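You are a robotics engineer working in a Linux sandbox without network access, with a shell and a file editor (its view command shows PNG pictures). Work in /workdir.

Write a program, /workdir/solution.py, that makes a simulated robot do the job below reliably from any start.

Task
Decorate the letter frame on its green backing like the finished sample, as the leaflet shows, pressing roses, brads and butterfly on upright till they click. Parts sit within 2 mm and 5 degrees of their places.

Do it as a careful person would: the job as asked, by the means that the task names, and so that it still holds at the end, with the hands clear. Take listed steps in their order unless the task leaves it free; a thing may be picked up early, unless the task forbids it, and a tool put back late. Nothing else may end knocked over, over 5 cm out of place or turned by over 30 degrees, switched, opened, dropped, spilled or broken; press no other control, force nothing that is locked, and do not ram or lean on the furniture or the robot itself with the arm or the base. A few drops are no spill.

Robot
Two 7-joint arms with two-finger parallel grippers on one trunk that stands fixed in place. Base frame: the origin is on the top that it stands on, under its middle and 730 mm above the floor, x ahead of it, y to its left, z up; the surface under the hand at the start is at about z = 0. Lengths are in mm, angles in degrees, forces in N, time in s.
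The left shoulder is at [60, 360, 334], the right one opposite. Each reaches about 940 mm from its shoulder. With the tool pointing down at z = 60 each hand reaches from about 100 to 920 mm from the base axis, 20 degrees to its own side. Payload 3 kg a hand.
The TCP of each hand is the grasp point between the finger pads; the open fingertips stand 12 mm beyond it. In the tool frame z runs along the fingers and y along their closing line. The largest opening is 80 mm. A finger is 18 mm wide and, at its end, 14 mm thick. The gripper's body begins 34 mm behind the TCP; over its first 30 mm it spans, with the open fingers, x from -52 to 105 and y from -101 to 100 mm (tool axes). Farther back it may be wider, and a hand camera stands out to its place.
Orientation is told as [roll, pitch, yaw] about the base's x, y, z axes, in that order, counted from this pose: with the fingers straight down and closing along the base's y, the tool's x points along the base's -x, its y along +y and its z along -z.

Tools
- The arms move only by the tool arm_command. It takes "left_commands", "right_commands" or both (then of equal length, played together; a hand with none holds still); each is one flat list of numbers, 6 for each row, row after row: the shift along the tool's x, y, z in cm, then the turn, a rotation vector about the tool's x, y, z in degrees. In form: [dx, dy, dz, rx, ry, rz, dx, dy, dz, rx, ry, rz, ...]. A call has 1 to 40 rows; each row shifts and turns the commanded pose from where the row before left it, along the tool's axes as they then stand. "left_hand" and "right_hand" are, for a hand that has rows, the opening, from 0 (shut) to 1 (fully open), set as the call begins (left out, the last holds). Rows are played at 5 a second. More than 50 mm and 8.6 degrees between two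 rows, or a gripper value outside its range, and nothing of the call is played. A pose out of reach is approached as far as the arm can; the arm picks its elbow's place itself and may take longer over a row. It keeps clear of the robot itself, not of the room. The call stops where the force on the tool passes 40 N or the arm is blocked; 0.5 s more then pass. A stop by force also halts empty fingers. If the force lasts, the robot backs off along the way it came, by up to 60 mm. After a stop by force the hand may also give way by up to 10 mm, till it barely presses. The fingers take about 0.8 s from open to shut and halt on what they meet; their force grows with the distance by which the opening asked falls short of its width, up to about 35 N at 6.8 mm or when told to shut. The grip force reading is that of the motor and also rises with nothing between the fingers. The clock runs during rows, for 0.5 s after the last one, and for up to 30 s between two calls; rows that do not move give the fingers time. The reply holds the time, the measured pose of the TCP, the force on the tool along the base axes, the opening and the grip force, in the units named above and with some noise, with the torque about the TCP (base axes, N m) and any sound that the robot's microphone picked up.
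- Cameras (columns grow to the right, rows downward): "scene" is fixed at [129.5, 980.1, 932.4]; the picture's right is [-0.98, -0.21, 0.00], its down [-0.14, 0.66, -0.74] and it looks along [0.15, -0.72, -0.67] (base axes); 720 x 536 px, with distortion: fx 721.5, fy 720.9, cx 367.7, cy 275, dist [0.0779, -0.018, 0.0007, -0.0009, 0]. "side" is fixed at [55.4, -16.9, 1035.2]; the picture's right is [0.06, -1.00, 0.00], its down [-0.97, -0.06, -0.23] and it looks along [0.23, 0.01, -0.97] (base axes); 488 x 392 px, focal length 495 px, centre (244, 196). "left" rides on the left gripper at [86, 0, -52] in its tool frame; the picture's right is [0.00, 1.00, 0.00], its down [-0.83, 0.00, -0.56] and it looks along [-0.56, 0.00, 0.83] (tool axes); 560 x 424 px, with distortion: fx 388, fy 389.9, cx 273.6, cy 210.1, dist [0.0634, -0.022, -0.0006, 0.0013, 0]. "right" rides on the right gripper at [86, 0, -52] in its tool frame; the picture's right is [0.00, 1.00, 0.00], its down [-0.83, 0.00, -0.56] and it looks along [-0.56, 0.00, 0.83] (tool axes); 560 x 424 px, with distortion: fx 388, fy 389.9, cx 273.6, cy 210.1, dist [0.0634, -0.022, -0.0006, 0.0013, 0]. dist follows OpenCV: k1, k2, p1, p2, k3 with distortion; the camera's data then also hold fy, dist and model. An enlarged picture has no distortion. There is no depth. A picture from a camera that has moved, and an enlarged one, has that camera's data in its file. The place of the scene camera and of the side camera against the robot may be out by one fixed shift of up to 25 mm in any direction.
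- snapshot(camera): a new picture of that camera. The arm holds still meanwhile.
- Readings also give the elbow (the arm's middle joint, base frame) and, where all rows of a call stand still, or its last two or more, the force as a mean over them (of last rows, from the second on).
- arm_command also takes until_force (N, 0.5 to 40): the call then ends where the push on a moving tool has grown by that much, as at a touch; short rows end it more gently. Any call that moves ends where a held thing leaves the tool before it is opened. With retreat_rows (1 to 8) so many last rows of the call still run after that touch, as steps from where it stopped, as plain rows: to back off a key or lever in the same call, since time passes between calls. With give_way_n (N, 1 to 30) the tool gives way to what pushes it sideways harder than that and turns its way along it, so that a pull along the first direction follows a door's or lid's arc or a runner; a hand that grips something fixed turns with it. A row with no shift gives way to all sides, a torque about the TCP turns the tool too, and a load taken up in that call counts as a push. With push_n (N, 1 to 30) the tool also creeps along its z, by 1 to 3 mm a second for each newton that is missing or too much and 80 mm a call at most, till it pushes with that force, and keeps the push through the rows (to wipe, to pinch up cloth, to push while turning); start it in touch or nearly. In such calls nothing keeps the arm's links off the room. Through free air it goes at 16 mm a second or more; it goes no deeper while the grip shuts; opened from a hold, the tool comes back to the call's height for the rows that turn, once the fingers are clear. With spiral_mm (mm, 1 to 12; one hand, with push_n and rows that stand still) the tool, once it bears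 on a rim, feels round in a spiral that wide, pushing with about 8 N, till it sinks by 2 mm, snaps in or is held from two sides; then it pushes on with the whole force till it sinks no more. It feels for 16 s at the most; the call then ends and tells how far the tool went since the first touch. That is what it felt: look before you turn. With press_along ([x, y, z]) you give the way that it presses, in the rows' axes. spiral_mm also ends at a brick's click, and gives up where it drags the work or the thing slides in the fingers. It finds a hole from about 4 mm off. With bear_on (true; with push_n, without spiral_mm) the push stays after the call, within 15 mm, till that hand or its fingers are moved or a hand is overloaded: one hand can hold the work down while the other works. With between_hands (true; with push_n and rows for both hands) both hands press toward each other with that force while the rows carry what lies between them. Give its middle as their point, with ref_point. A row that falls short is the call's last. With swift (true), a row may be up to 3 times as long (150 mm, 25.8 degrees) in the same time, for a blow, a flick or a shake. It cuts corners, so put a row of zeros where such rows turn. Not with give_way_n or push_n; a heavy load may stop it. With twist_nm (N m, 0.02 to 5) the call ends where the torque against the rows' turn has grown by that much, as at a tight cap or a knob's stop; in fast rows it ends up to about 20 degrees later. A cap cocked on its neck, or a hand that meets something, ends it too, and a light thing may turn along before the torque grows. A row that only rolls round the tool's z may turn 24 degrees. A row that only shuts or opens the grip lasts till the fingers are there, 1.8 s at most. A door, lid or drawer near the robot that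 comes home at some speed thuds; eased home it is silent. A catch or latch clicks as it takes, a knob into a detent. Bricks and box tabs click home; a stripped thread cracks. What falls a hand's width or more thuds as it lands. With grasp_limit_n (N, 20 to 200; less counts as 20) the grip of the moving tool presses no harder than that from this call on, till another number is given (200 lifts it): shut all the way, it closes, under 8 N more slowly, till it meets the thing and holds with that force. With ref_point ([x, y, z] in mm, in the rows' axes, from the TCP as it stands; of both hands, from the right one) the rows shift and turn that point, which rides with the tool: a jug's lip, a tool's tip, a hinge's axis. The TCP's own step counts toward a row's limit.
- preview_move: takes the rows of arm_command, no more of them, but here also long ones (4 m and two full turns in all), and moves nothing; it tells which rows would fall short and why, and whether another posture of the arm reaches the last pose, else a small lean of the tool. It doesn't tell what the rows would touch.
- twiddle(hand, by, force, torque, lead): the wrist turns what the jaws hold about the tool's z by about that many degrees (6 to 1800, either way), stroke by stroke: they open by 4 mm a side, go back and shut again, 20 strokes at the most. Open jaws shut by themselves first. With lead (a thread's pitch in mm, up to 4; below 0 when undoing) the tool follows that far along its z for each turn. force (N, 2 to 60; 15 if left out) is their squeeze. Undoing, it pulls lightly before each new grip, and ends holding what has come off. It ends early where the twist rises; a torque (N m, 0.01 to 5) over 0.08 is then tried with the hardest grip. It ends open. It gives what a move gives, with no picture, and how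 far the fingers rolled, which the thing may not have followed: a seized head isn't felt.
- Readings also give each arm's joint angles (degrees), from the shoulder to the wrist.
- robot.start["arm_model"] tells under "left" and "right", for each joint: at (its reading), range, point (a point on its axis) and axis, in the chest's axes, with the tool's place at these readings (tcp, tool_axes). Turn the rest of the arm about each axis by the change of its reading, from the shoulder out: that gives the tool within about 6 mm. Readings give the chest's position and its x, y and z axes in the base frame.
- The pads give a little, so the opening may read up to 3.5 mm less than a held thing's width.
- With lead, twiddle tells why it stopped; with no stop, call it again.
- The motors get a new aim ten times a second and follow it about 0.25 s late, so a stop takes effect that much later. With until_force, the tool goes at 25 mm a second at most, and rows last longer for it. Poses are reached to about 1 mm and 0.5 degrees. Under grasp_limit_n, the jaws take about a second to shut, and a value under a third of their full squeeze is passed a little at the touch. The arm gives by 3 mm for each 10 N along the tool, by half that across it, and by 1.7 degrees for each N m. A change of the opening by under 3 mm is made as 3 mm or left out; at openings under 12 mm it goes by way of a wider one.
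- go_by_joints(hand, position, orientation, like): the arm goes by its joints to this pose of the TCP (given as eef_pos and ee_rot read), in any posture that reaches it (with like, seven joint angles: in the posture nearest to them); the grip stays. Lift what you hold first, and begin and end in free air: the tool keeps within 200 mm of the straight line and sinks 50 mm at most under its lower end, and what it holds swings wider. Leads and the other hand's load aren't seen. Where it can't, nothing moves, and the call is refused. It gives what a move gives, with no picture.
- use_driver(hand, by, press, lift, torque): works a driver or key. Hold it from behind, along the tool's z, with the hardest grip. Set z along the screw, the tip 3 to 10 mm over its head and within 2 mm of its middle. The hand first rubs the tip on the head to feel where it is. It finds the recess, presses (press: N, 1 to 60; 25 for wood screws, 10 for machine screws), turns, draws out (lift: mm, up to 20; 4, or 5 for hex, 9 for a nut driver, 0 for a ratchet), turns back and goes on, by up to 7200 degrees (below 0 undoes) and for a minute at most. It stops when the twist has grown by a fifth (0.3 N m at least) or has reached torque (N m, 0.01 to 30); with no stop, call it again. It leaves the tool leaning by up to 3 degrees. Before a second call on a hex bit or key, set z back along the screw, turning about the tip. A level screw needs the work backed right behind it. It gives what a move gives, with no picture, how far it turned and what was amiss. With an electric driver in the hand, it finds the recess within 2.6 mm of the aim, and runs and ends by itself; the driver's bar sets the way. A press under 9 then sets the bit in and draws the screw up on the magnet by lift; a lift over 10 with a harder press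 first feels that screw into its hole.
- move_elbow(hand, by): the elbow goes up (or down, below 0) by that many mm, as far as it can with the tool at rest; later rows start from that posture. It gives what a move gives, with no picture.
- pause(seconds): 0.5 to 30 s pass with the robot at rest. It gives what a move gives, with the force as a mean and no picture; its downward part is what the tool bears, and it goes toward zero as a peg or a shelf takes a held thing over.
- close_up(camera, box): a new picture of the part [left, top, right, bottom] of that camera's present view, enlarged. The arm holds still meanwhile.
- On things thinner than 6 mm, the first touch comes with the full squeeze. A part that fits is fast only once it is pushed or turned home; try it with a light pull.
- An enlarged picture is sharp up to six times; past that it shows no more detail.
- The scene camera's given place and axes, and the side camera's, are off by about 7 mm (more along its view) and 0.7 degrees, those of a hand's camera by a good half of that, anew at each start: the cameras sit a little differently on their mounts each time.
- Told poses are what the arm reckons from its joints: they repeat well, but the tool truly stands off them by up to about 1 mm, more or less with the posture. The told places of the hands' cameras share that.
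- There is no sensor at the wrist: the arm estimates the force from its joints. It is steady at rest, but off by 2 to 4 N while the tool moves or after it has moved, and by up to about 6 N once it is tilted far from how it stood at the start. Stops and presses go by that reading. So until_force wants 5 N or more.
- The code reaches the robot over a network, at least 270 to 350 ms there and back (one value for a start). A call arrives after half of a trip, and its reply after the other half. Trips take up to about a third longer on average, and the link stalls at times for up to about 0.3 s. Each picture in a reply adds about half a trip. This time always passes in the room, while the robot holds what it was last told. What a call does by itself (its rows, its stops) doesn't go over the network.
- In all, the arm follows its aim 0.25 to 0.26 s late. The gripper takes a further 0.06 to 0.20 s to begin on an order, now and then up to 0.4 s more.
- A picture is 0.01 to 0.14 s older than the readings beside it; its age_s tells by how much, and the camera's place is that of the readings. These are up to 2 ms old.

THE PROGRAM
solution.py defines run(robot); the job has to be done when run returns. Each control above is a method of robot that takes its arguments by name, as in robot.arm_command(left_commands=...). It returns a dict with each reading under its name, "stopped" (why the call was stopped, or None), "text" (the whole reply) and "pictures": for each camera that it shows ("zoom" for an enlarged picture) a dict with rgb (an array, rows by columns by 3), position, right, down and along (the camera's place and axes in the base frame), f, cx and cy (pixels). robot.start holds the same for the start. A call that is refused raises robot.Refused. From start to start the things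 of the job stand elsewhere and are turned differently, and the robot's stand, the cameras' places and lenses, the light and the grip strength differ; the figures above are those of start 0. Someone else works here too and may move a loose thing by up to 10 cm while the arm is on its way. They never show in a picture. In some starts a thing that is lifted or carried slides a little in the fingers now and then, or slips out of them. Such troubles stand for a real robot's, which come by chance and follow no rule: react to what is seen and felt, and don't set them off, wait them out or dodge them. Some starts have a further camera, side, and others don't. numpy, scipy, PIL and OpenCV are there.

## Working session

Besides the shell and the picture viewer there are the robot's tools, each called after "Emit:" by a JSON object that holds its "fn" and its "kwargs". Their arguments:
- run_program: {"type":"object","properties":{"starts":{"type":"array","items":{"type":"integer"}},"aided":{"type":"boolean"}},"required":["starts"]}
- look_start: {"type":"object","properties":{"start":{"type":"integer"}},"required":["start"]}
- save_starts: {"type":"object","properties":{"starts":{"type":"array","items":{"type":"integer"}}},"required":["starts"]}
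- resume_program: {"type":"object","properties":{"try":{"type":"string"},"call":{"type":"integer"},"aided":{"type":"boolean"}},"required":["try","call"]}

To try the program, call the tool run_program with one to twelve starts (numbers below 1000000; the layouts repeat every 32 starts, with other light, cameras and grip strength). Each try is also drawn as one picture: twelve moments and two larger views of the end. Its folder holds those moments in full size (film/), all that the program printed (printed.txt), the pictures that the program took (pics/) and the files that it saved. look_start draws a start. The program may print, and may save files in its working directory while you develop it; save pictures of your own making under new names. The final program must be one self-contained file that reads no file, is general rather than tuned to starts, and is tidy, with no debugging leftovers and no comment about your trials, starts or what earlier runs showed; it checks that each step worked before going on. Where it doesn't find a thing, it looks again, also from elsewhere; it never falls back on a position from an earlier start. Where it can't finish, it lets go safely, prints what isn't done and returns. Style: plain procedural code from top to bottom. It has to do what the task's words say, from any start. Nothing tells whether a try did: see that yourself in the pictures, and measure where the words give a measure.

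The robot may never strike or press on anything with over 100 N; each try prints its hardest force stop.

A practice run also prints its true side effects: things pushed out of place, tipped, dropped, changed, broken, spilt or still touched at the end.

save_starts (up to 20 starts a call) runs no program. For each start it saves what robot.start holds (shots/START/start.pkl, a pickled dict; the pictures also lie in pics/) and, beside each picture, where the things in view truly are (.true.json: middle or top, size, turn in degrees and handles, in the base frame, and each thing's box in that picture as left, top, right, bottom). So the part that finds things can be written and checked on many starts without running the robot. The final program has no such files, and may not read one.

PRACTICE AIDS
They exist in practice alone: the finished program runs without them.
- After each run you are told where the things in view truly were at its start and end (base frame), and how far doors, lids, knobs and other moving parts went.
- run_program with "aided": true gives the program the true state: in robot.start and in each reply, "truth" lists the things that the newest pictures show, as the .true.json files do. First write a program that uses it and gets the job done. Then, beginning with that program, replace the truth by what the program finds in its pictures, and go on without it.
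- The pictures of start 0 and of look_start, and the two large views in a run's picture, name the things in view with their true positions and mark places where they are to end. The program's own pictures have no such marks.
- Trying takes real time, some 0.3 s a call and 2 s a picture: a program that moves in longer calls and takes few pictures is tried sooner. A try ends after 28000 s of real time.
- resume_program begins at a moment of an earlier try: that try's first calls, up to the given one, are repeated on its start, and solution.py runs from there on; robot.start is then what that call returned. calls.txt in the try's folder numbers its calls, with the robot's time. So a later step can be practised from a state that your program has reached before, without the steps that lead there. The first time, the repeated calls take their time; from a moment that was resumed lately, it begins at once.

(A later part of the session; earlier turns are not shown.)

```bash
cd /workdir; cat src/44_kinds.py src/45_fitting.py src/50_spotting.py
```

```text
SHAPES = make_shapes()


def outline_grips(shape):
    """Further grips across a flat part, wherever two facing spots of its outline meet the pads."""
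    found = []
    for angle in range(0, 180, 15):
        q = (shape.top[:, :3] @ turn(2, angle))[:, :2]
        options = []
        for offset in range(-24, 25, 3):
            pad, core = q[abs(q[:, 1] - offset) < 9], q[abs(q[:, 1] - offset) < 6]
            if len(core) > 8:
                a, b = pad[pad[:, 0].argmin()], pad[pad[:, 0].argmax()]
                slant = abs(a[1] - b[1]) / (b[0] - a[0] + 8) + (b[0] - a[0] - np.ptp(core[:, 0])) / 6
                if b[0] - a[0] < 68 and slant < 0.5:
                    middle = turn(2, angle)[:2, :2] @ ((a[0] + b[0]) / 2, offset)
                    options.append((*middle, angle, b[0] - a[0], 6 + 12 * slant + abs(offset) / 6))
        found += sorted(options, key=lambda grip: grip[4])[:3]
    return found


def kind_of(name, tint, tips, grips, waist=None, tipped=(), period=360, press=None, force=25, squeeze=80):
    """What there is to know about a kind of part.

    tint: its colour; tips: the lowest level for the fingertips, the one that its seat needs, and the highest;
    grips: the middle, direction, width and drawback of each (those without one also suit the part's seat);
    waist: where a round part is held when it lies tipped over; tipped: the tilts at which it then rests;
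    press: how it is pressed on, if it is to click; force and squeeze: how hard and how far the fingers may shut on it.
    """
    grips = [(*grip, 0) for grip in grips] + ([] if waist or name in ("frame", "collar") else outline_grips(SHAPES[name]))
    return SimpleNamespace(shape=SHAPES[name], tint=np.array(tint), tips=tips, grips=grips, waist=waist, tipped=tipped,
                           period=period, press=press, force=force, squeeze=squeeze, soft=squeeze < 6)


def all_round(width):
    return [(0, 0, angle, width) for angle in range(0, 180, 15)]


def brad_kind(name, tint, width, waist, tipped, period=360):
    return kind_of(name, tint, (2.5, 4, 5.8), all_round(width), waist, tipped, period, "held", 40)


def rose_kind(name, tint, width, waist, tilt, press="held", squeeze=7.5):
    return kind_of(name, tint, (5, 6, 9), all_round(width), waist, (tilt, 180), 360, press, 25, squeeze)


KINDS = {
    "frame": kind_of("frame", (-0.05, 0.03), (1.6, 1.6, 3), [(-60, 4, 0, 44), (60, 4, 0, 44), (0, 81, 90, 42), (0, -77, 90, 50)]),
    "curled swirl": kind_of("curled swirl", (0.40, -0.28), (3, 3, 6), [(1.9, -16.2, 44, 12.3), (0, 12, 0, 28.5)]),
    "long swirl": kind_of("long swirl", (0.42, -0.30), (3, 3, 6), [(8.4, 0.1, 174, 12.6), (6.6, -8.1, 164, 13)]),
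    "letter": kind_of("letter", (0.44, -0.42), (6, 9.5, 10.3), [(0, 4, 0, 45.6)]),
    "butterfly": kind_of("butterfly", (0.53, -0.56), (4.5, 7, 7.8), [(0, -1.1, 90, 26.5)], press="from above"),
    "collar": kind_of("collar", (-0.13, -0.43), (2, 2, 4),
                      [(*turn(2, a)[:2, 0] * 2.5, a + 1.4, 48.5) for a in range(0, 360, 72)], period=72, squeeze=5),
    "pearl": brad_kind("pearl", (0.10, -0.10), 14, 7, (98, 125, 150, 175), 1),
    "brass brad": brad_kind("brass brad", (0.39, -0.64), 17.8, 5, (33, 90, 180)),
    "steel brad": brad_kind("steel brad", (0.12, -0.08), 17.8, 5, (33, 90, 180)),
    "teal rose": rose_kind("teal rose", (-0.32, -0.21), 23.6, 12, 62),
    "pink rose": rose_kind("pink rose", (0.52, 0.02), 32, 13, 45),
    "cream rose": rose_kind("cream rose", (0.11, -0.32), 36.4, 14, 38, "from above", 5.8)}

# The leaflet's order: each part, what it sits on, its place there, and how far its pegs stand up.
DESIGN = [
    ("frame", "backing", (0, 0, 0), 8),
    ("curled swirl", "frame", (-65, 70, 8), 5), ("long swirl", "frame", (65, -60, 8), 5), ("letter", "backing", (0, 0, 0), 5),
    ("butterfly", "frame", (0, 81, 8), 5), ("collar", "frame", (60, 40, 8), 13), ("collar", "frame", (-60, -26, 8), 13),
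    ("pearl", "frame", (70, 78, 8), 5), ("pearl", "frame", (47, 89, 8), 5),
    ("brass brad", "frame", (-20, -75, 8), 5), ("steel brad", "frame", (4, -75, 8), 5), ("steel brad", "frame", (28, -75, 8), 5),
    ("teal rose", "frame", (-62, 21, 8), 5), ("teal rose", "frame", (63, -5, 8), 5), ("teal rose", "frame", (-55, -78, 8), 5),
    ("pink rose", "frame", (60, 40, 16), 5), ("cream rose", "frame", (-60, -26, 16), 5)]
FRAME_PEGS = [(-74, 78, 13), (-59, 50, 13), (72.5, -45, 13), (63, -84, 13)] + [
    (u, v, z + rise) for kind, base, (u, v, z), rise in DESIGN if base == "frame" and "swirl" not in kind]
ORANGE_TINT = np.array([0.40, -0.635])
# ---------------------------------------------------------------- fitting forms to pictures

FINE_STEPS = (0.8, 0.6, 0.6, 0.4, 0.4, 0.3, 0.3)


def paint(canvas, shape, pixels, value=1):
    """Fills a part's picture, given where its points fall."""
    fine = np.int32(np.clip(pixels, -4000, 4000) * 16)
    for span, convex in shape.pieces:
        cv2.fillPoly(canvas, [cv2.convexHull(fine[span]) if convex else fine[span]], value, shift=4)
    return canvas


def expected_edges(view, shape, p, R, detail=260):
    """The edges that a part shows in a picture: pixels, normals and depths. A large board shows only its top's lines."""
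    facing = unit(view.position - p) @ R[:, 2]
    lines = carried(shape.top if facing > 0.3 else shape.under if facing < -0.15 else shape.top[:0], p, R)
    if shape.radius > 100:
        marks, across, scale = traced(view, carried(shape.top, p, R))
        return marks, across, view.f / scale
    points = shape.cloud @ R.T + p
    pixels = project(view, points)
    zoom = (detail - 6) / np.ptp(pixels, axis=0).max()
    corner = pixels.min(0) - 3 / zoom
    canvas = paint(np.zeros((detail, detail), np.uint8), shape, (pixels - corner) * zoom)
    contour = max(cv2.findContours(canvas, cv2.RETR_EXTERNAL, cv2.CHAIN_APPROX_NONE)[0], key=len)[:, 0] / zoom + corner
    near = contour[(np.arange(0, len(contour), 2 + detail // 60)[:, None] + np.arange(-3, 4)) % len(contour)]
    rim, normals = near[:, 2:5].mean(1), unit(near[:, 4:].sum(1) - near[:, :3].sum(1))[:, ::-1] * [-1, 1]
    nearest = ((pixels * pixels).sum(1) - 2 * rim @ pixels.T).argmin(1)
    marks, across, _ = traced(view, lines)
    depths = (np.r_[points[nearest], lines[:, :3]] - view.position) @ view.axes[2]
    return np.r_[rim, marks], np.r_[normals, across], np.maximum(depths, 1)


def edge_worth(view, steepness):
    return steepness ** 2 / (steepness ** 2 + view.grain ** 2)


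def nearby_edges(view, pixels, normals, scale, spread):
    """The offset in mm from each expected point to the edges near it, and how well one of them suits (0 to 1)."""
    offsets = np.linspace(-2.6, 2.6, 15 + 2 * int(6 * spread)) * spread
    profile = edge_profiles(view, pixels, normals, scale, offsets)
    before, here, after = profile[:, :-2], profile[:, 1:-1], profile[:, 2:]
    crest = (here > before) & (here >= after)
    places = offsets[1:-1] + crest * (offsets[1] - offsets[0]) * (after - before) / (4 * here - 2 * before - 2 * after + 1e-9)
    weights = crest * edge_worth(view, here) * np.exp(-0.5 * (places / spread) ** 2)
    pull = weights * np.sqrt(here) + 1e-12
    return (pull * places).sum(1) / pull.sum(1), weights.max(1)


def refine(views, shape, p, R, firmness, spreads=(1.5, 1.5, 1, 1, 0.6, 0.6, 0.4, 0.4, 0.3, 0.3)):
    """Moves a part's pose until its edges lie on those of the pictures; gives the pose and the share of edges found.

    Firmness tells how strongly its middle's x, y, z and its three turns keep to where they began.
    """
    middle = first_middle = p + R @ shape.middle
    first_axes, hold = R, np.diag(np.square(firmness))
    for spread in spreads:
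        stiffness, push, found = hold.copy(), hold @ np.r_[first_middle - middle, twist_of(first_axes @ R.T)], []
        for view in views:
            pixels, normals, depths = expected_edges(view, shape, middle - R @ shape.middle, R)
            scale = view.f / depths
            offsets, worth = nearby_edges(view, pixels, normals, scale, max(spread, 1.2 / scale.mean()))
            seen = in_picture(view, pixels) & ~behind_fingers(view, pixels)
            rays = np.c_[(pixels - view.centre) / view.f, np.ones(len(pixels))]
            across = np.c_[normals, -(normals * rays[:, :2]).sum(1)] @ view.axes
            arms = view.position + depths[:, None] * rays @ view.axes - middle
            slopes = np.c_[across, np.radians(np.cross(arms, across))]
            weighted = slopes.T * seen * worth / (worth + 0.25)
            stiffness, push = stiffness + weighted @ slopes, push + weighted @ offsets
            found.append(worth[seen].sum() / max(seen.sum(), min(0.3 * len(seen), 60)))
        step = np.linalg.solve(stiffness + np.diag([0.3, 0.3, 0.3, 0.003, 0.003, 0.003]), push)
        middle, R = middle + step[:3], twist(step[3:]) @ R
    return middle - R @ shape.middle, R, np.mean(found)
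# ---------------------------------------------------------------- telling which part lies how

def direction_maps(view):
    """For eight directions of an edge's normal, how good such an edge is at each pixel."""
    if view.directions is None:
        gx, gy = view.slopes
        xx, xy, yy = ((a * b).sum(2) for a, b in ((gx, gx), (gx, gy), (gy, gy)))
        worth = edge_worth(view, np.sqrt(xx + yy)) * (view.hidden == 0)
        cos, sin = (xx - yy) / (xx + yy + 1e-9), 2 * xy / (xx + yy + 1e-9)
        view.directions = [np.float32(worth * (0.5 + 0.5 * (cos * np.cos(a) + sin * np.sin(a))) ** 4) for a in np.arange(8) * np.pi / 4]
    return view.directions


def resting(shape, R, point):
    """The origin of a part that is turned like this and rests with its middle over a point of a level surface."""
    p = point - R @ shape.middle
    p[2] = point[2] - (shape.cloud @ R[2]).min()
    return p


def scan(view, shape, turns, point, reach, keep=3):
    """The likeliest poses of a part that rests within reach of a point, turned in one of these ways."""
    scale = view.f / ((point - view.position) @ view.axes[2])
    cell = max(scale * (0.3 + shape.radius / 24), 1.0)
    span, pad = int(reach * scale / cell) + 1, int((reach + 1.5 * shape.radius + 20) * scale / cell) + 3
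    corner = project(view, point) - pad * cell
    width = np.ones((int(cell * 0.8) * 2 + 1,) * 2, np.uint8)
    shrink = np.array([[cell, 0, corner[0]], [0, cell, corner[1]]])
    maps = [cv2.warpAffine(cv2.dilate(m, width), shrink, (2 * pad, 2 * pad), flags=cv2.WARP_INVERSE_MAP) for m in direction_maps(view)]
    maps = np.array([cv2.GaussianBlur(m, (0, 0), 0.6) - 0.7 * cv2.blur(m, (9, 9)) for m in maps])
    windows = np.lib.stride_tricks.sliding_window_view(maps, (2 * span + 1,) * 2, (1, 2))
    ranked = []
    for R in turns:
        p = resting(shape, R, point)
        pixels, normals, _ = expected_edges(view, shape, p, R, 70)
        x, y = np.clip(np.rint((pixels - corner) / cell).astype(int) - span, 0, windows.shape[1] - 1).T
        votes = windows[np.rint(heading(normals.T) / 22.5).astype(int) % 8, y, x].mean(0)
        shift = (np.array(np.unravel_index(votes.argmax(), votes.shape))[::-1] - span) * cell
        middle = p + R @ shape.middle
        ranked.append((votes.max(), p + on_level(view, project(view, middle) + shift, middle[2]) - middle, R))
    return [(p, R) for _, p, R in sorted(ranked, key=lambda r: -r[0])[:keep]]


def ways_to_lie(kind, tipped):
    """The turns in which a kind of part may rest: on its underside, or tipped over."""
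    spec = KINDS[kind]
    if not tipped:
        return turn(2, np.arange(0, spec.period, np.clip(260 / spec.shape.radius, 3, 12)))
    return [turn(2, yaw) @ turn(0, tilt) @ turn(2, spin) for tilt in spec.tipped for yaw in range(0, 360, 15)
            for spin in range(0, 360, 20 if tilt < 80 else 360)]


def outline_of(view, shape, p, R):
    """A mask of where a part shows in a picture."""
    return paint(np.zeros_like(view.hidden), shape, project(view, shape.cloud @ R.T + p))


def without(view, parts, margin=2.0):
    """The same picture with these parts, and so many mm round them, counted as hidden."""
    hidden = view.hidden.copy()
    for part in parts:
        depth = (part.p - view.position) @ view.axes[2]
        if depth > 40:
            width = 2 * int(margin * view.f / depth + 0.5) + 1
            hidden |= cv2.dilate(outline_of(view, SHAPES[part.kind], part.p, part.R), np.ones((width, width), np.uint8))
    return SimpleNamespace(**{**vars(view), "hidden": hidden, "directions": None})


def tint_under(view, mask):
    """How much redder and how much bluer than green a picture is under a mask."""
    tone = np.log(np.add(cv2.mean(view.rgb, cv2.erode(mask, None) & ~view.hidden)[:3], 4))
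    return tone[::2] - tone[1] - view.cast


def appraise(view, kind, p, R):
    """A guess at a part, with the share of its edges that show, how far its colour is off, and its merit."""
    shape = SHAPES[kind]
    pixels, normals, depths = expected_edges(view, shape, p, R)
    scale = view.f / depths
    worth = nearby_edges(view, pixels, normals, scale, max(0.35, 1.2 / scale.mean()))[1]
    apart = norm(pixels[:, None] - pixels, axis=2) / scale.mean()
    length = 2.5 * (1 + shape.radius / 40) / np.exp(-0.5 * (apart / (1 + shape.radius / 40)) ** 2).sum(1)
    seen = length * (in_picture(view, pixels) & ~behind_fingers(view, pixels))
    off = norm(tint_under(view, outline_of(view, shape, p, R)) - KINDS[kind].tint)
    share = seen @ worth / max(seen.sum(), min(0.6 * length.sum(), 250))
    merit = seen.sum() * (share - 0.3 - 6 * max(off - 0.08, 0) ** 2)
    if len(shape.under) and unit(view.position - p) @ R[:, 2] < -0.45:
        merit -= 10 * max(0.6 - worth[-len(HOLE):].mean(), 0) / 0.6
    return SimpleNamespace(kind=kind, p=p, R=R, share=share, off=off, merit=merit)


def guess_near(view, kind, p, R):
    """The appraised pose in which a kind of part suits the picture best, starting from a rough one."""
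    first = 1 + SHAPES[kind].radius / 30
    p, R, _ = refine([view], SHAPES[kind], p, R, [0, 0, 1, 0.06, 0.06, 0], (first, first, 1, 1, 0.6, 0.6, 0.4, 0.3, 0.3))
    return appraise(view, kind, p, R)


def merit_of(part):
    return part.merit


def spot_frame(view):
    """The frame, found by its grey-blue colour even where only some of it shows; None if it is not there."""
    places, [(tones, seen)] = mosaic([view], on_level(view, view.centre, 14)[:2], (900, 900), 14, 3)
    tones = cv2.blur(tones, (3, 3))
    likeness = seen * np.clip(2 - norm(tones[..., ::2] - tones[..., 1:2] - view.cast - KINDS["frame"].tint, axis=2) / 0.08, -1, 1)
    cells = np.stack(np.meshgrid(*[np.arange(-150, 151, 3)] * 2, indexing="ij"), -1)
    matches = []
    for yaw in range(0, 180, 3):
        q = cells @ turn(2, yaw)[:2, :2]
        border = within(q, 164, 204) & ~within(q, 76, 112)
        match = cv2.filter2D(np.float32(likeness), -1, np.float32(1.3 * border - 0.3 * within(q, 194, 234)), borderType=0)
        matches.append((match.max(), yaw, places[np.unravel_index(match.argmax(), match.shape)] - 8 * UP))
    _, yaw, p = max(matches, key=lambda match: match[0])
    fits = [refine([view], SHAPES["frame"], p, turn(2, yaw + flip), [0, 0, 0.5, 0.5, 0.5, 0], (6, 5, 4, 3, 2, 1.5, 1, 1, 0.6, 0.4))
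            for flip in (0, 180)]
    best = max((appraise(view, "frame", p, R) for p, R, _ in fits), key=merit_of)
    return best if best.share > 0.55 and best.off < 0.2 and best.merit > 80 else None


def identify(view, kinds, point, reach):
    """The part of one of these kinds that lies within reach of a point; None if nothing suits."""
    def tried(kinds, tipped):
        return [guess_near(view, kind, p, R) for kind in kinds if KINDS[kind].tipped or not tipped
                for p, R in scan(view, SHAPES[kind], ways_to_lie(kind, tipped), point, reach + 0.7 * SHAPES[kind].radius)]

    best = max(tried(kinds, False), key=merit_of)
    sure = best.share > 0.7 and best.off < 0.15
    best = max([best] + tried([best.kind] if sure else kinds, True), key=merit_of)
    return best if best.share > 0.42 and best.merit > 13 else None


def measure(views, part):
    """Settles a part's pose from two pictures, trying the depths and turns that one picture leaves in doubt."""
    shape, middle = SHAPES[part.kind], middle_of(part)
    starts = [(middle + depth * unit(views[0].position - middle), part.R, FINE_STEPS) for depth in (0, 3, -3, 6, -6)]
    turns = [part.R]
    if "brad" in part.kind:
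        turns += [part.R @ turn(2, 180)]
    elif not KINDS[part.kind].waist:
        turns += [twist(12 * np.array(axis)) @ part.R for axis in ((1, 0, 0), (-1, 0, 0), (0, 1, 0), (0, -1, 0))]
    fits = []
    for start, R, steps in starts + [(middle, R, (2.5, 2, 1.5, 1) + FINE_STEPS) for R in turns]:
        p, R, _ = refine(views, shape, start - R @ shape.middle, R, [0, 0, 0.1, 0.02, 0.02, 0], steps)
        fits.append([appraise(view, part.kind, p, R) for view in views])
    best = max(fits, key=lambda fit: sum(map(merit_of, fit)))
    part.p, part.R = best[0].p, best[0].R
    return np.mean([guess.share for guess in best])
```

```bash
cd /workdir; cat src/55_search.py src/60_planning.py
```

```text
# ---------------------------------------------------------------- looking round

SMALL_KINDS = [kind for kind in KINDS if kind != "frame"]
OVERVIEW = [(34, 0, 430), (20, 14, 400), (45, -11, 400)]
NEARER = [(34, 0, 300), (45, -11, 300), (15, 19, 300)]
PIXELS = np.stack(np.meshgrid(np.arange(560), np.arange(420)), -1)


def backing_axes(job, points):
    return (points - job.backing.p) @ job.backing.R


def level_at(job, points, margin=0.0):
    """The height of the table, the mat, the backing in its jig or the frame under each point."""
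    q, m = backing_axes(job, points), 2 * margin
    level = np.where(within(q, 196 + m, 236 + m), 14.0, 6.0 * within(q, 720 + m, 320 + m, 0, -20))
    if job.seats[0].part:
        level[within(q, 164 + m, 204 + m) & ~within(q, 76 - m, 112 - m, 0, 4)] = 22.0
    return level


def grounded(job, point):
    return np.r_[point[:2], level_at(job, point[None])]


def seated_parts(job):
    return [seat.part for seat in job.seats if seat.part]


def find_backing(job):
    """Finds the backing roughly, from above."""
    views = []
    for hand, y, yaw in (("left", -30, 0), ("right", -150, 30), ("left", 150, -30)):
        try:
            stand_to_see(job, [hand], np.array([320.0, y, 0]), OVERVIEW, [yaw, yaw - 30, yaw + 30])
            views.append(photograph(job, hand))
            job.backing.p, job.backing.R = spot_backing(views)
            return
        except Setback as trouble:
            print(f"Looking for the backing again: {trouble}")
    raise Setback("the backing was not found")


def calibrate_hand(job, hand):
    """Looks at the backing from five sides to learn the camera's mounting and colour cast, and the arm's offset."""
    views = []
    for yaws, stance in (([-90, -75, -105], (30, 0, 300)), ([-60, -75, -90, -45], (0, 40, 200)), ([0, 15, -15], (0, 34, 200)),
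                         ([60, 75, 90, 45], (0, 40, 200)), ([90, 75, 60], (30, 0, 220))):
        try:
            stand_to_see(job, [hand], job.backing.p, [stance], np.add(yaws, 35 * MIRROR[hand]))
            views.append(photograph(job, hand))
        except Setback as trouble:
            print(f"One view of the backing is left out: {trouble}")
    fits = [calibrate(views, job.backing.p, job.backing.R @ turn(2, flip)) for flip in (0, 180) if len(views) > 2]
    fix, (p, R), agreement = max(fits, key=lambda fit: fit[2], default=(None, (None, None), 0))
    if agreement < 0.5:
        raise Setback(f"the {hand} camera could not be calibrated")
    orange = shape_of([], at_heights(rectangle(76, 112, 0, 4), 0))
    for view in views:
        correct(view, fix)
    job.cast[hand] += np.median([tint_under(view, outline_of(view, orange, p, R)) for view in views], 0) - ORANGE_TINT
    job.fix[hand], job.backing.R = fix, R
    if not job.calibrated:
        job.backing.p = np.r_[p[:2], 14.0]
    job.bias[hand] += job.backing.p - p
    job.aim[hand] = (job.aim[hand][0] + job.backing.p - p, job.aim[hand][1])
    job.calibrated.append(hand)


def open_table(job, view):
    """A mask of where a picture shows the table, short of the display and the robot's feet."""
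    places = on_level(view, PIXELS, 8)
    free = (view.hidden == 0) & (room_distance(job, places) > 2) & (places[..., 0] > -40) & in_picture(view, PIXELS, 10)
    for z in (8, 70):
        for hand in HANDS:
            free &= column_distance(hand, on_level(view, PIXELS, z)) > -8 - z / 3
    return free


def busy_spots(view):
    """For each pixel, how much the picture round it changes in every direction, as it does at a small part."""
    tones = cv2.GaussianBlur(np.log(cv2.medianBlur(view.rgb, 5).astype(np.float32) + 20), (0, 0), 1.4)
    gx, gy = (cv2.Sobel(tones, -1, dx, 1 - dx, scale=1 / 8) for dx in (1, 0))
    size = (gx * gx + gy * gy).sum(2) + 0.025 ** 2
    xx, xy, yy = (cv2.GaussianBlur((a * b).sum(2) / size, (0, 0), 5) for a, b in ((gx, gx), (gx, gy), (gy, gy)))
    return (xx + yy) / 2 - np.hypot((xx - yy) / 2, xy)


def middle_of(part):
    return part.p + part.R @ SHAPES[part.kind].middle


def covers(part, point):
    q = (point - part.p) @ part.R
    if part.kind == "frame":
        return within(q, 170, 210) and not within(q, 66, 102, 0, 4)
    return norm((point - middle_of(part))[:2]) < 0.6 * SHAPES[part.kind].radius + 3


def footprint(part, centre):
    """A plan of a part in cells of a millimetre, round a point."""
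    shape = SHAPES[part.kind]
    return paint(np.zeros((300, 300), np.uint8), shape, (shape.cloud @ part.R.T + part.p - centre)[:, :2] + 150)


def exclude_each_other(a, b):
    """Whether two guesses claim the same spot. Two clear ones of different kinds may lie side by side."""
    if a.kind == b.kind == "frame":
        return True
    if not covers(a, middle_of(b)) and not covers(b, middle_of(a)):
        return False
    first, second = footprint(a, a.p), footprint(b, a.p)
    return a.kind == b.kind or min(a.share, b.share) < 0.55 or (first & second).sum() > 0.2 * min(first.sum(), second.sum())


def note_part(job, part):
    """Adds a part to the loose ones, unless a likelier one is known in the same place."""
    if any(norm(middle_of(other) - middle_of(part)) < 7 for other in seated_parts(job)[1:]):
        return
    rivals = [other for other in job.loose if exclude_each_other(part, other)]
    if all(other.merit < part.merit for other in rivals):
        for rival in rivals:
            forget(job, rival)
        job.loose.append(part)


def on_work(job, points):
    return within(backing_axes(job, points), 212, 252)


def loose_of(job, kind):
    return [part for part in job.loose if part.kind == kind]


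def shortage(job, kind):
    """How many more parts of a kind are needed than are known."""
    return sum(seat.kind == kind and not seat.part for seat in job.seats) - len(loose_of(job, kind))


def survey(job, hand, wanted):
    """Finds the loose parts in a hand camera's present view, enlarging every spot that is not yet explained.

    If one kind is wanted, the work is searched too, and the search ends with the first part of that kind.
    """
    view = photograph(job, hand)
    known = len(loose_of(job, wanted))
    frame = None if job.seats[0].part else spot_frame(view)
    if frame and within(backing_axes(job, frame.p), 1000, 560):
        note_part(job, frame)
    places = on_level(view, PIXELS, 12)
    spots = busy_spots(view) * open_table(job, view)
    spots *= spots > 0.24
    if wanted:
        spots *= (without(view, seated_parts(job)[1:], 3).hidden == 0) / (1 + norm(places - job.lost_at, axis=2) / 150)
    else:
        spots *= ~on_work(job, places)
    for _ in range(30):
        spots[without(view, job.loose, 9).hidden > 0] = 0
        if spots.max() == 0 or len(loose_of(job, wanted)) > known:
            return
        peak = np.array(np.unravel_index(spots.argmax(), spots.shape)[::-1])
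        point = grounded(job, on_level(view, peak, 12))
        point = grounded(job, on_level(view, peak, point[2] + 6))
        kinds = [wanted] if wanted in SMALL_KINDS and on_work(job, point) else SMALL_KINDS
        part = identify(without(photograph(job, hand, point, 130), job.loose), kinds, point, 12)
        if part and (part.share > 0.52 or not on_work(job, point)):
            note_part(job, part)
        cv2.circle(spots, peak.tolist(), 3 if part and not covers(part, point) else 12, 0, -1)


def look_over(job, hands, point, stances, yaws, wanted=None):
    try:
        survey(job, stand_to_see(job, hands, point, stances, yaws)[0], wanted)
    except Setback as trouble:
        print(f"One look over the table is left out: {trouble}")


def sweep(job, hand):
    """Looks over a hand's half of the table."""
    for side in (345, 115):
        point = np.array([300.0, job.backing.p[1] - MIRROR[hand] * side, 0])
        look_over(job, [hand], point, OVERVIEW, MIRROR[hand] * np.array([90, 75, 105, -90]))


def loose_part(job, kind):
    """The loose part of a kind to take next.

    It first looks for one that was just lost; if then none is known, at the parts that may have been mistaken, and all over.
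    """
    def look(point, stances):
        look_over(job, job.calibrated, point, stances, job.random.integers(0, 360, 8), kind)

    if job.lost_at is not None:
        for stances in (OVERVIEW, NEARER):
            if shortage(job, kind) > 0:
                look(job.lost_at, stances)
    doubtful = sorted((part for part in job.loose if shortage(job, part.kind) < 0), key=merit_of)
    for part in doubtful[:6]:
        if not loose_of(job, kind):
            lose(job, part, part.p)
            look(job.lost_at, NEARER)
    places = [np.array([x, job.backing.p[1] + y, 0]) for x in (170, 420) for y in (-450, -220, 0, 220, 450)]
    for place in sorted(places, key=lambda place: place[0] if job.lost_at is None else norm(place - job.lost_at)):
        if not loose_of(job, kind):
            job.lost_at = place
            look(place, NEARER)
    job.lost_at = None
    return max(loose_of(job, kind), key=lambda part: (on_work(job, part.p), part.merit), default=None)


def carry_work(job, base, p, R):
    """Gives the backing or the frame a new pose, and takes the rest of the work along."""
    origin, turned = base.p, turn(2, heading(R[:, 0]) - heading(base.R[:, 0]))
    for part in [job.backing] + seated_parts(job):
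        part.p, part.R = p + turned @ (part.p - origin), turned @ part.R


def fit_board(job, board, views, reach):
    """The pose of the backing or the frame in these pictures, past whatever sits on it; and the share of its edges seen."""
    views = [without(view, [part for part in seated_parts(job) if part is not board]) for view in views]
    p, R = np.r_[board.p[:2], 14.0], turn(2, heading(board.R[:, 0]))
    return refine(views, SHAPES[board.kind], p, R, [0.3, 0.3, 2, 50, 50, 0.3], (reach, reach, 1.5, 1, 1, 0.6, 0.4, 0.4))


def locate_work(job, views, reach):
    """Measures the work anew, as the arm now stands; tells whether it shows where it should."""
    base = job.seats[0].part or job.backing
    p, R, share = fit_board(job, base, views, reach)
    if share > 0.35:
        carry_work(job, base, p, R)
    return share > 0.35


def find_work(job):
    """Finds the work anew from above, in case it has been shifted."""
    hand = stand_to_see(job, job.calibrated, job.backing.p, OVERVIEW)[0]
    view = photograph(job, hand)
    frame = spot_frame(without(view, job.loose)) if job.seats[0].part else None
    if frame:
        carry_work(job, job.seats[0].part, np.r_[frame.p[:2], 14.0], turn(2, heading(frame.R[:, 0])))
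    locate_work(job, [view], 4)
# ---------------------------------------------------------------- choosing a grip

HOVER, STATION = 45.0, 130.0
LEANS = (0, 25, 45, 54, -11, -22)


def way_out(R):
    """The direction in which open fingers leave a part: upward, within the plane of their pads."""
    return R @ unit((UP @ R - [0, 0, 1]) * [1, 0, 1])


def station(p, R):
    """The tool's place from which the camera looks down on a grip."""
    return p + STATION * way_out(R) - 15 * R[:, 0]


def hand_boxes(width, opening):
    """Boxes, in the tool's axes and to one side, that cover a finger between shut and open, and the gripper's body."""
    near, far = width / 2, opening / 2
    return np.array([[(-9, near, -10), (9, far + 14, 12)], [(-10, near + 8, -22), (10, far + 22, -6)],
                     [(-10, near + 13, -40), (10, far + 29, -16)], [(-24, 0, -110), (24, 101, -34)],
                     [(-52, 0, -75), (-24, 17, -44.5)], [(66, 0, -75), (106, 21, -33)]])


def ground_gap(job, p, R, width, opening):
    """How far the hand's lowest corner stays over whatever surface lies under it."""
    boxes = hand_boxes(width, opening)
    corners = np.array([(x, side * y, z) for low, high in boxes for x in (low[0], high[0])
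                        for y in np.linspace(low[1], high[1], 3) for z in (high[2],) for side in (1, -1)]) @ R.T + p
    return (corners[:, 2] - level_at(job, corners, 1.0)).min()


def obstacles(job, but):
    """Points on all parts but one, and on the frame's pegs."""
    parts = [part for part in job.loose + seated_parts(job)[1:] if part is not but]
    points = [np.r_[SHAPES[part.kind].cloud[::2], SHAPES[part.kind].top[::2, :3]] @ part.R.T + part.p for part in parts]
    frame = job.seats[0].part
    return np.concatenate(points + [np.array(FRAME_PEGS) @ frame.R.T + frame.p if frame else np.zeros((0, 3))])


def part_gap(points, p, R, width, opening):
    """How near the hand comes to these points, at a grip and on its way there."""
    points = points[(points[:, 2] > p[2] - 20) & (norm(points[:, :2] - p[:2], axis=1) < 130)]
    q = (points - p - np.array([0, 12, 24])[:, None, None] * way_out(R)) @ R
    q[..., 1] = abs(q[..., 1])
    return min(box_distance(q, low, high).min(initial=20.0) for low, high in hand_boxes(width, opening))


def crowding(gap):
    return 10 * max(1 - gap / 5, 0) ** 2 + 25 * (gap < 0.7)


def levelled(R):
    return twist(unit(np.cross(R[:, 2], UP)) * tilt_of(R)) @ R


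def grips_on(part):
    """Every way to grip a part where it lies: the tool's pose, the width, how far it may be raised, and whether it is square."""
    spec, tilt = KINDS[part.kind], tilt_of(part.R)
    for u, v, angle, width, drawback in spec.grips:
        for flip, lean in ((flip, lean) for flip in (-90, 90) for lean in LEANS):
            if spec.waist and tilt > 13:
                R = tool_axes(heading(part.R[:, 2]) + angle + flip, lean)
                across = spec.shape.cloud @ part.R.T @ R[:, 1] if angle != 90 else np.array([-width, width]) / 2
                middle = part.p + spec.waist * part.R[:, 2]
                middle += R[:, 1] * ((across.min() + across.max()) / 2 - (middle - part.p) @ R[:, 1])
                yield SimpleNamespace(p=middle - R @ (-3, 0, 8), R=R, width=np.ptp(across), spare=3.0, square=False, cost=2.0 * (angle != 90))
                continue
            for axes in [part.R, levelled(part.R)] if tilt > 13 else [part.R]:
                R, square = axes @ tool_axes(angle + flip, lean), lean == 0 and tilt <= 13 and not drawback
                level = spec.tips[1] if square else spec.tips[0]
                p = part.p + part.R @ (u, v, level) - R @ (-9 * np.clip(lean / 35, -1, 1), 0, FINGERTIP)
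                yield SimpleNamespace(p=p, R=R, width=width, spare=spec.tips[2] - level, square=square, cost=drawback + 3.0 * (axes is not part.R))


def held_as(part, p, R):
    """A part's pose in the axes of a tool at this pose."""
    return (part.p - p) @ R, R.T @ part.R


def tool_for(hold, p, R):
    """The tool's pose that brings a part, held like this, to a pose."""
    return p - R @ hold[1].T @ hold[0], R @ hold[1].T


def seat_pose(job, seat):
    base = job.backing if seat.base == "backing" else job.seats[0].part
    return base.p + base.R @ seat.place, base.R


def righting(axis):
    """The lean that stands a held part up best, given its axis in the tool's axes, and the tilt that remains."""
    lean = np.clip(wrap(np.degrees(np.arctan2(axis[0], -axis[2])) - 15) + 15, -22, 52)
    return lean, np.degrees(np.arccos(np.clip(tool_axes(0, lean)[2] @ axis, -1, 1)))


def reach_cost(job, hand, p, R, width, near=REST):
    """How hard it is for an arm to work at a pose and at its station; and the posture for the station."""
    J, cost = best_posture(job, hand, p, R, near, -40, 0.3, width + 9)
    if cost > 100:
        return np.inf, None
    J, above = best_posture(job, hand, station(p, R), R, J, 0, 6, width + 9)
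    return cost + above / 2, J


def alike(plan, hand, grip, degrees):
    return plan.hand == hand and np.trace(grip.R @ plan.R.T) > 1 + 2 * np.cos(np.radians(degrees))


def best_plan(job, part, seat, liked=None):
    """The best hand and grip to take a part straight to its seat, or else to a free spot where it will lie better."""
    points, goal = obstacles(job, part), seat_pose(job, seat)
    grips = []
    for grip in grips_on(part):
        places = [grip.p + shift * grip.R[:, 0] for shift in ((0, 4, -4) if grip.square and KINDS[part.kind].waist else (0,))]
        lifts = [max(0.8 - ground_gap(job, p, grip.R, grip.width, grip.width + 9), 0) for p in places]
        lift, index = min(lifts), np.argmin(lifts)
        grip.p = places[index] + lift * UP
        grip.cost += (index > 0) + lift / 2 + 20 * max(lift - grip.spare, 0)
        if grip.cost < 60:
            grip.cost += crowding(part_gap(points, grip.p, grip.R, grip.width, grip.width + 9))
            grips.append(grip)
    plans = []
    for grip in grips:
        hold = held_as(part, grip.p, grip.R)
        for hand in job.calibrated:
            failures = sum(alike(failed, hand, grip, 12) and norm(failed.p - grip.p) < 12 for failed in job.failures)
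            cost = grip.cost + (hand != job.hand) + 10 * failures - 4 * bool(liked and alike(liked, hand, grip, 25))
            plans.append(SimpleNamespace(**{**vars(grip), "cost": cost + 18 + 6 * seat.detours + righting(hold[1][:, 2])[1] / 3}, hand=hand, turns=None))
            for spin in range(0, 360, KINDS[part.kind].period if part.kind == "collar" else 30 if part.kind == "pearl" else 360):
                if grip.square:
                    p, R = tool_for(hold, goal[0], goal[1] @ turn(2, spin))
                    plans.append(SimpleNamespace(**{**vars(grip), "cost": cost}, hand=hand, turns=turn(2, spin), goal=(p, R)))
    best = SimpleNamespace(cost=160.0)
    for plan in sorted(plans, key=lambda plan: plan.cost):
        if plan.turns is not None and plan.cost < best.cost:
            plan.cost += crowding(part_gap(points, *plan.goal, plan.width, plan.width + 5))
        if plan.turns is not None and plan.cost < best.cost:
            plan.cost += reach_cost(job, plan.hand, *plan.goal, plan.width)[0]
        if plan.cost < best.cost:
            cost, plan.posture = reach_cost(job, plan.hand, plan.p, plan.R, plan.width)
            plan.cost += cost
            best = min(best, plan, key=lambda plan: plan.cost)
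    if best.cost >= 160:
        lose(job, part, part.p)
        raise Setback(f"there is no way to grip the {part.kind}")
    return best


def free_spot(job, hand, part, hold, width):
    """The tool's pose for laying a held part down, as upright as may be, where both hands get at it well."""
    shape, lean = SHAPES[part.kind], righting(hold[1][:, 2])[0]
    points = obstacles(job, part)
    spots = np.array([(u, v, -8) for u in range(-330, 331, 15) for v in range(-150, 121, 15)]) @ job.backing.R.T + job.backing.p
    rim = spots[:, None] + np.c_[circle(min(shape.radius, 110) + 22, count=16), np.zeros(16)]
    uneven = (level_at(job, rim) != 6).mean(1) + (level_at(job, spots) != 6)
    room = np.min([norm(spots - other.p, axis=1) - SHAPES[other.kind].radius for other in job.loose if other is not part]
                  + [np.full(len(spots), 200.0)], 0) - shape.radius
    from_feet = np.min([column_distance(side, spots) for side in HANDS] + [room_distance(job, spots) + 40], 0)
    costs = 60 * uneven + np.maximum(50 - room, 0) / 2 + np.maximum(130 - from_feet, 0) / 8 + norm(spots - middle_of(part), axis=1) / 200
    choices = []
    for index in np.argsort(costs)[:12:2]:
        for yaw in range(0, 360, 30):
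            R = tool_axes(yaw, lean)
            p = resting(shape, R @ hold[1], spots[index]) - R @ hold[0]
            p = p + UP * max(1.0 - ground_gap(job, p, R, width, width + 9), 0.3)
            cost, J = reach_cost(job, hand, p, R, width, joints_now(job, hand))
            choices.append((cost + costs[index] + crowding(part_gap(points, p, R, width, width + 9)), p, R, J))
    cost, p, R, J = min(choices, key=lambda choice: choice[0])
    if J is None:
        raise Setback("there is no free spot within reach")
    return p, R, J
```

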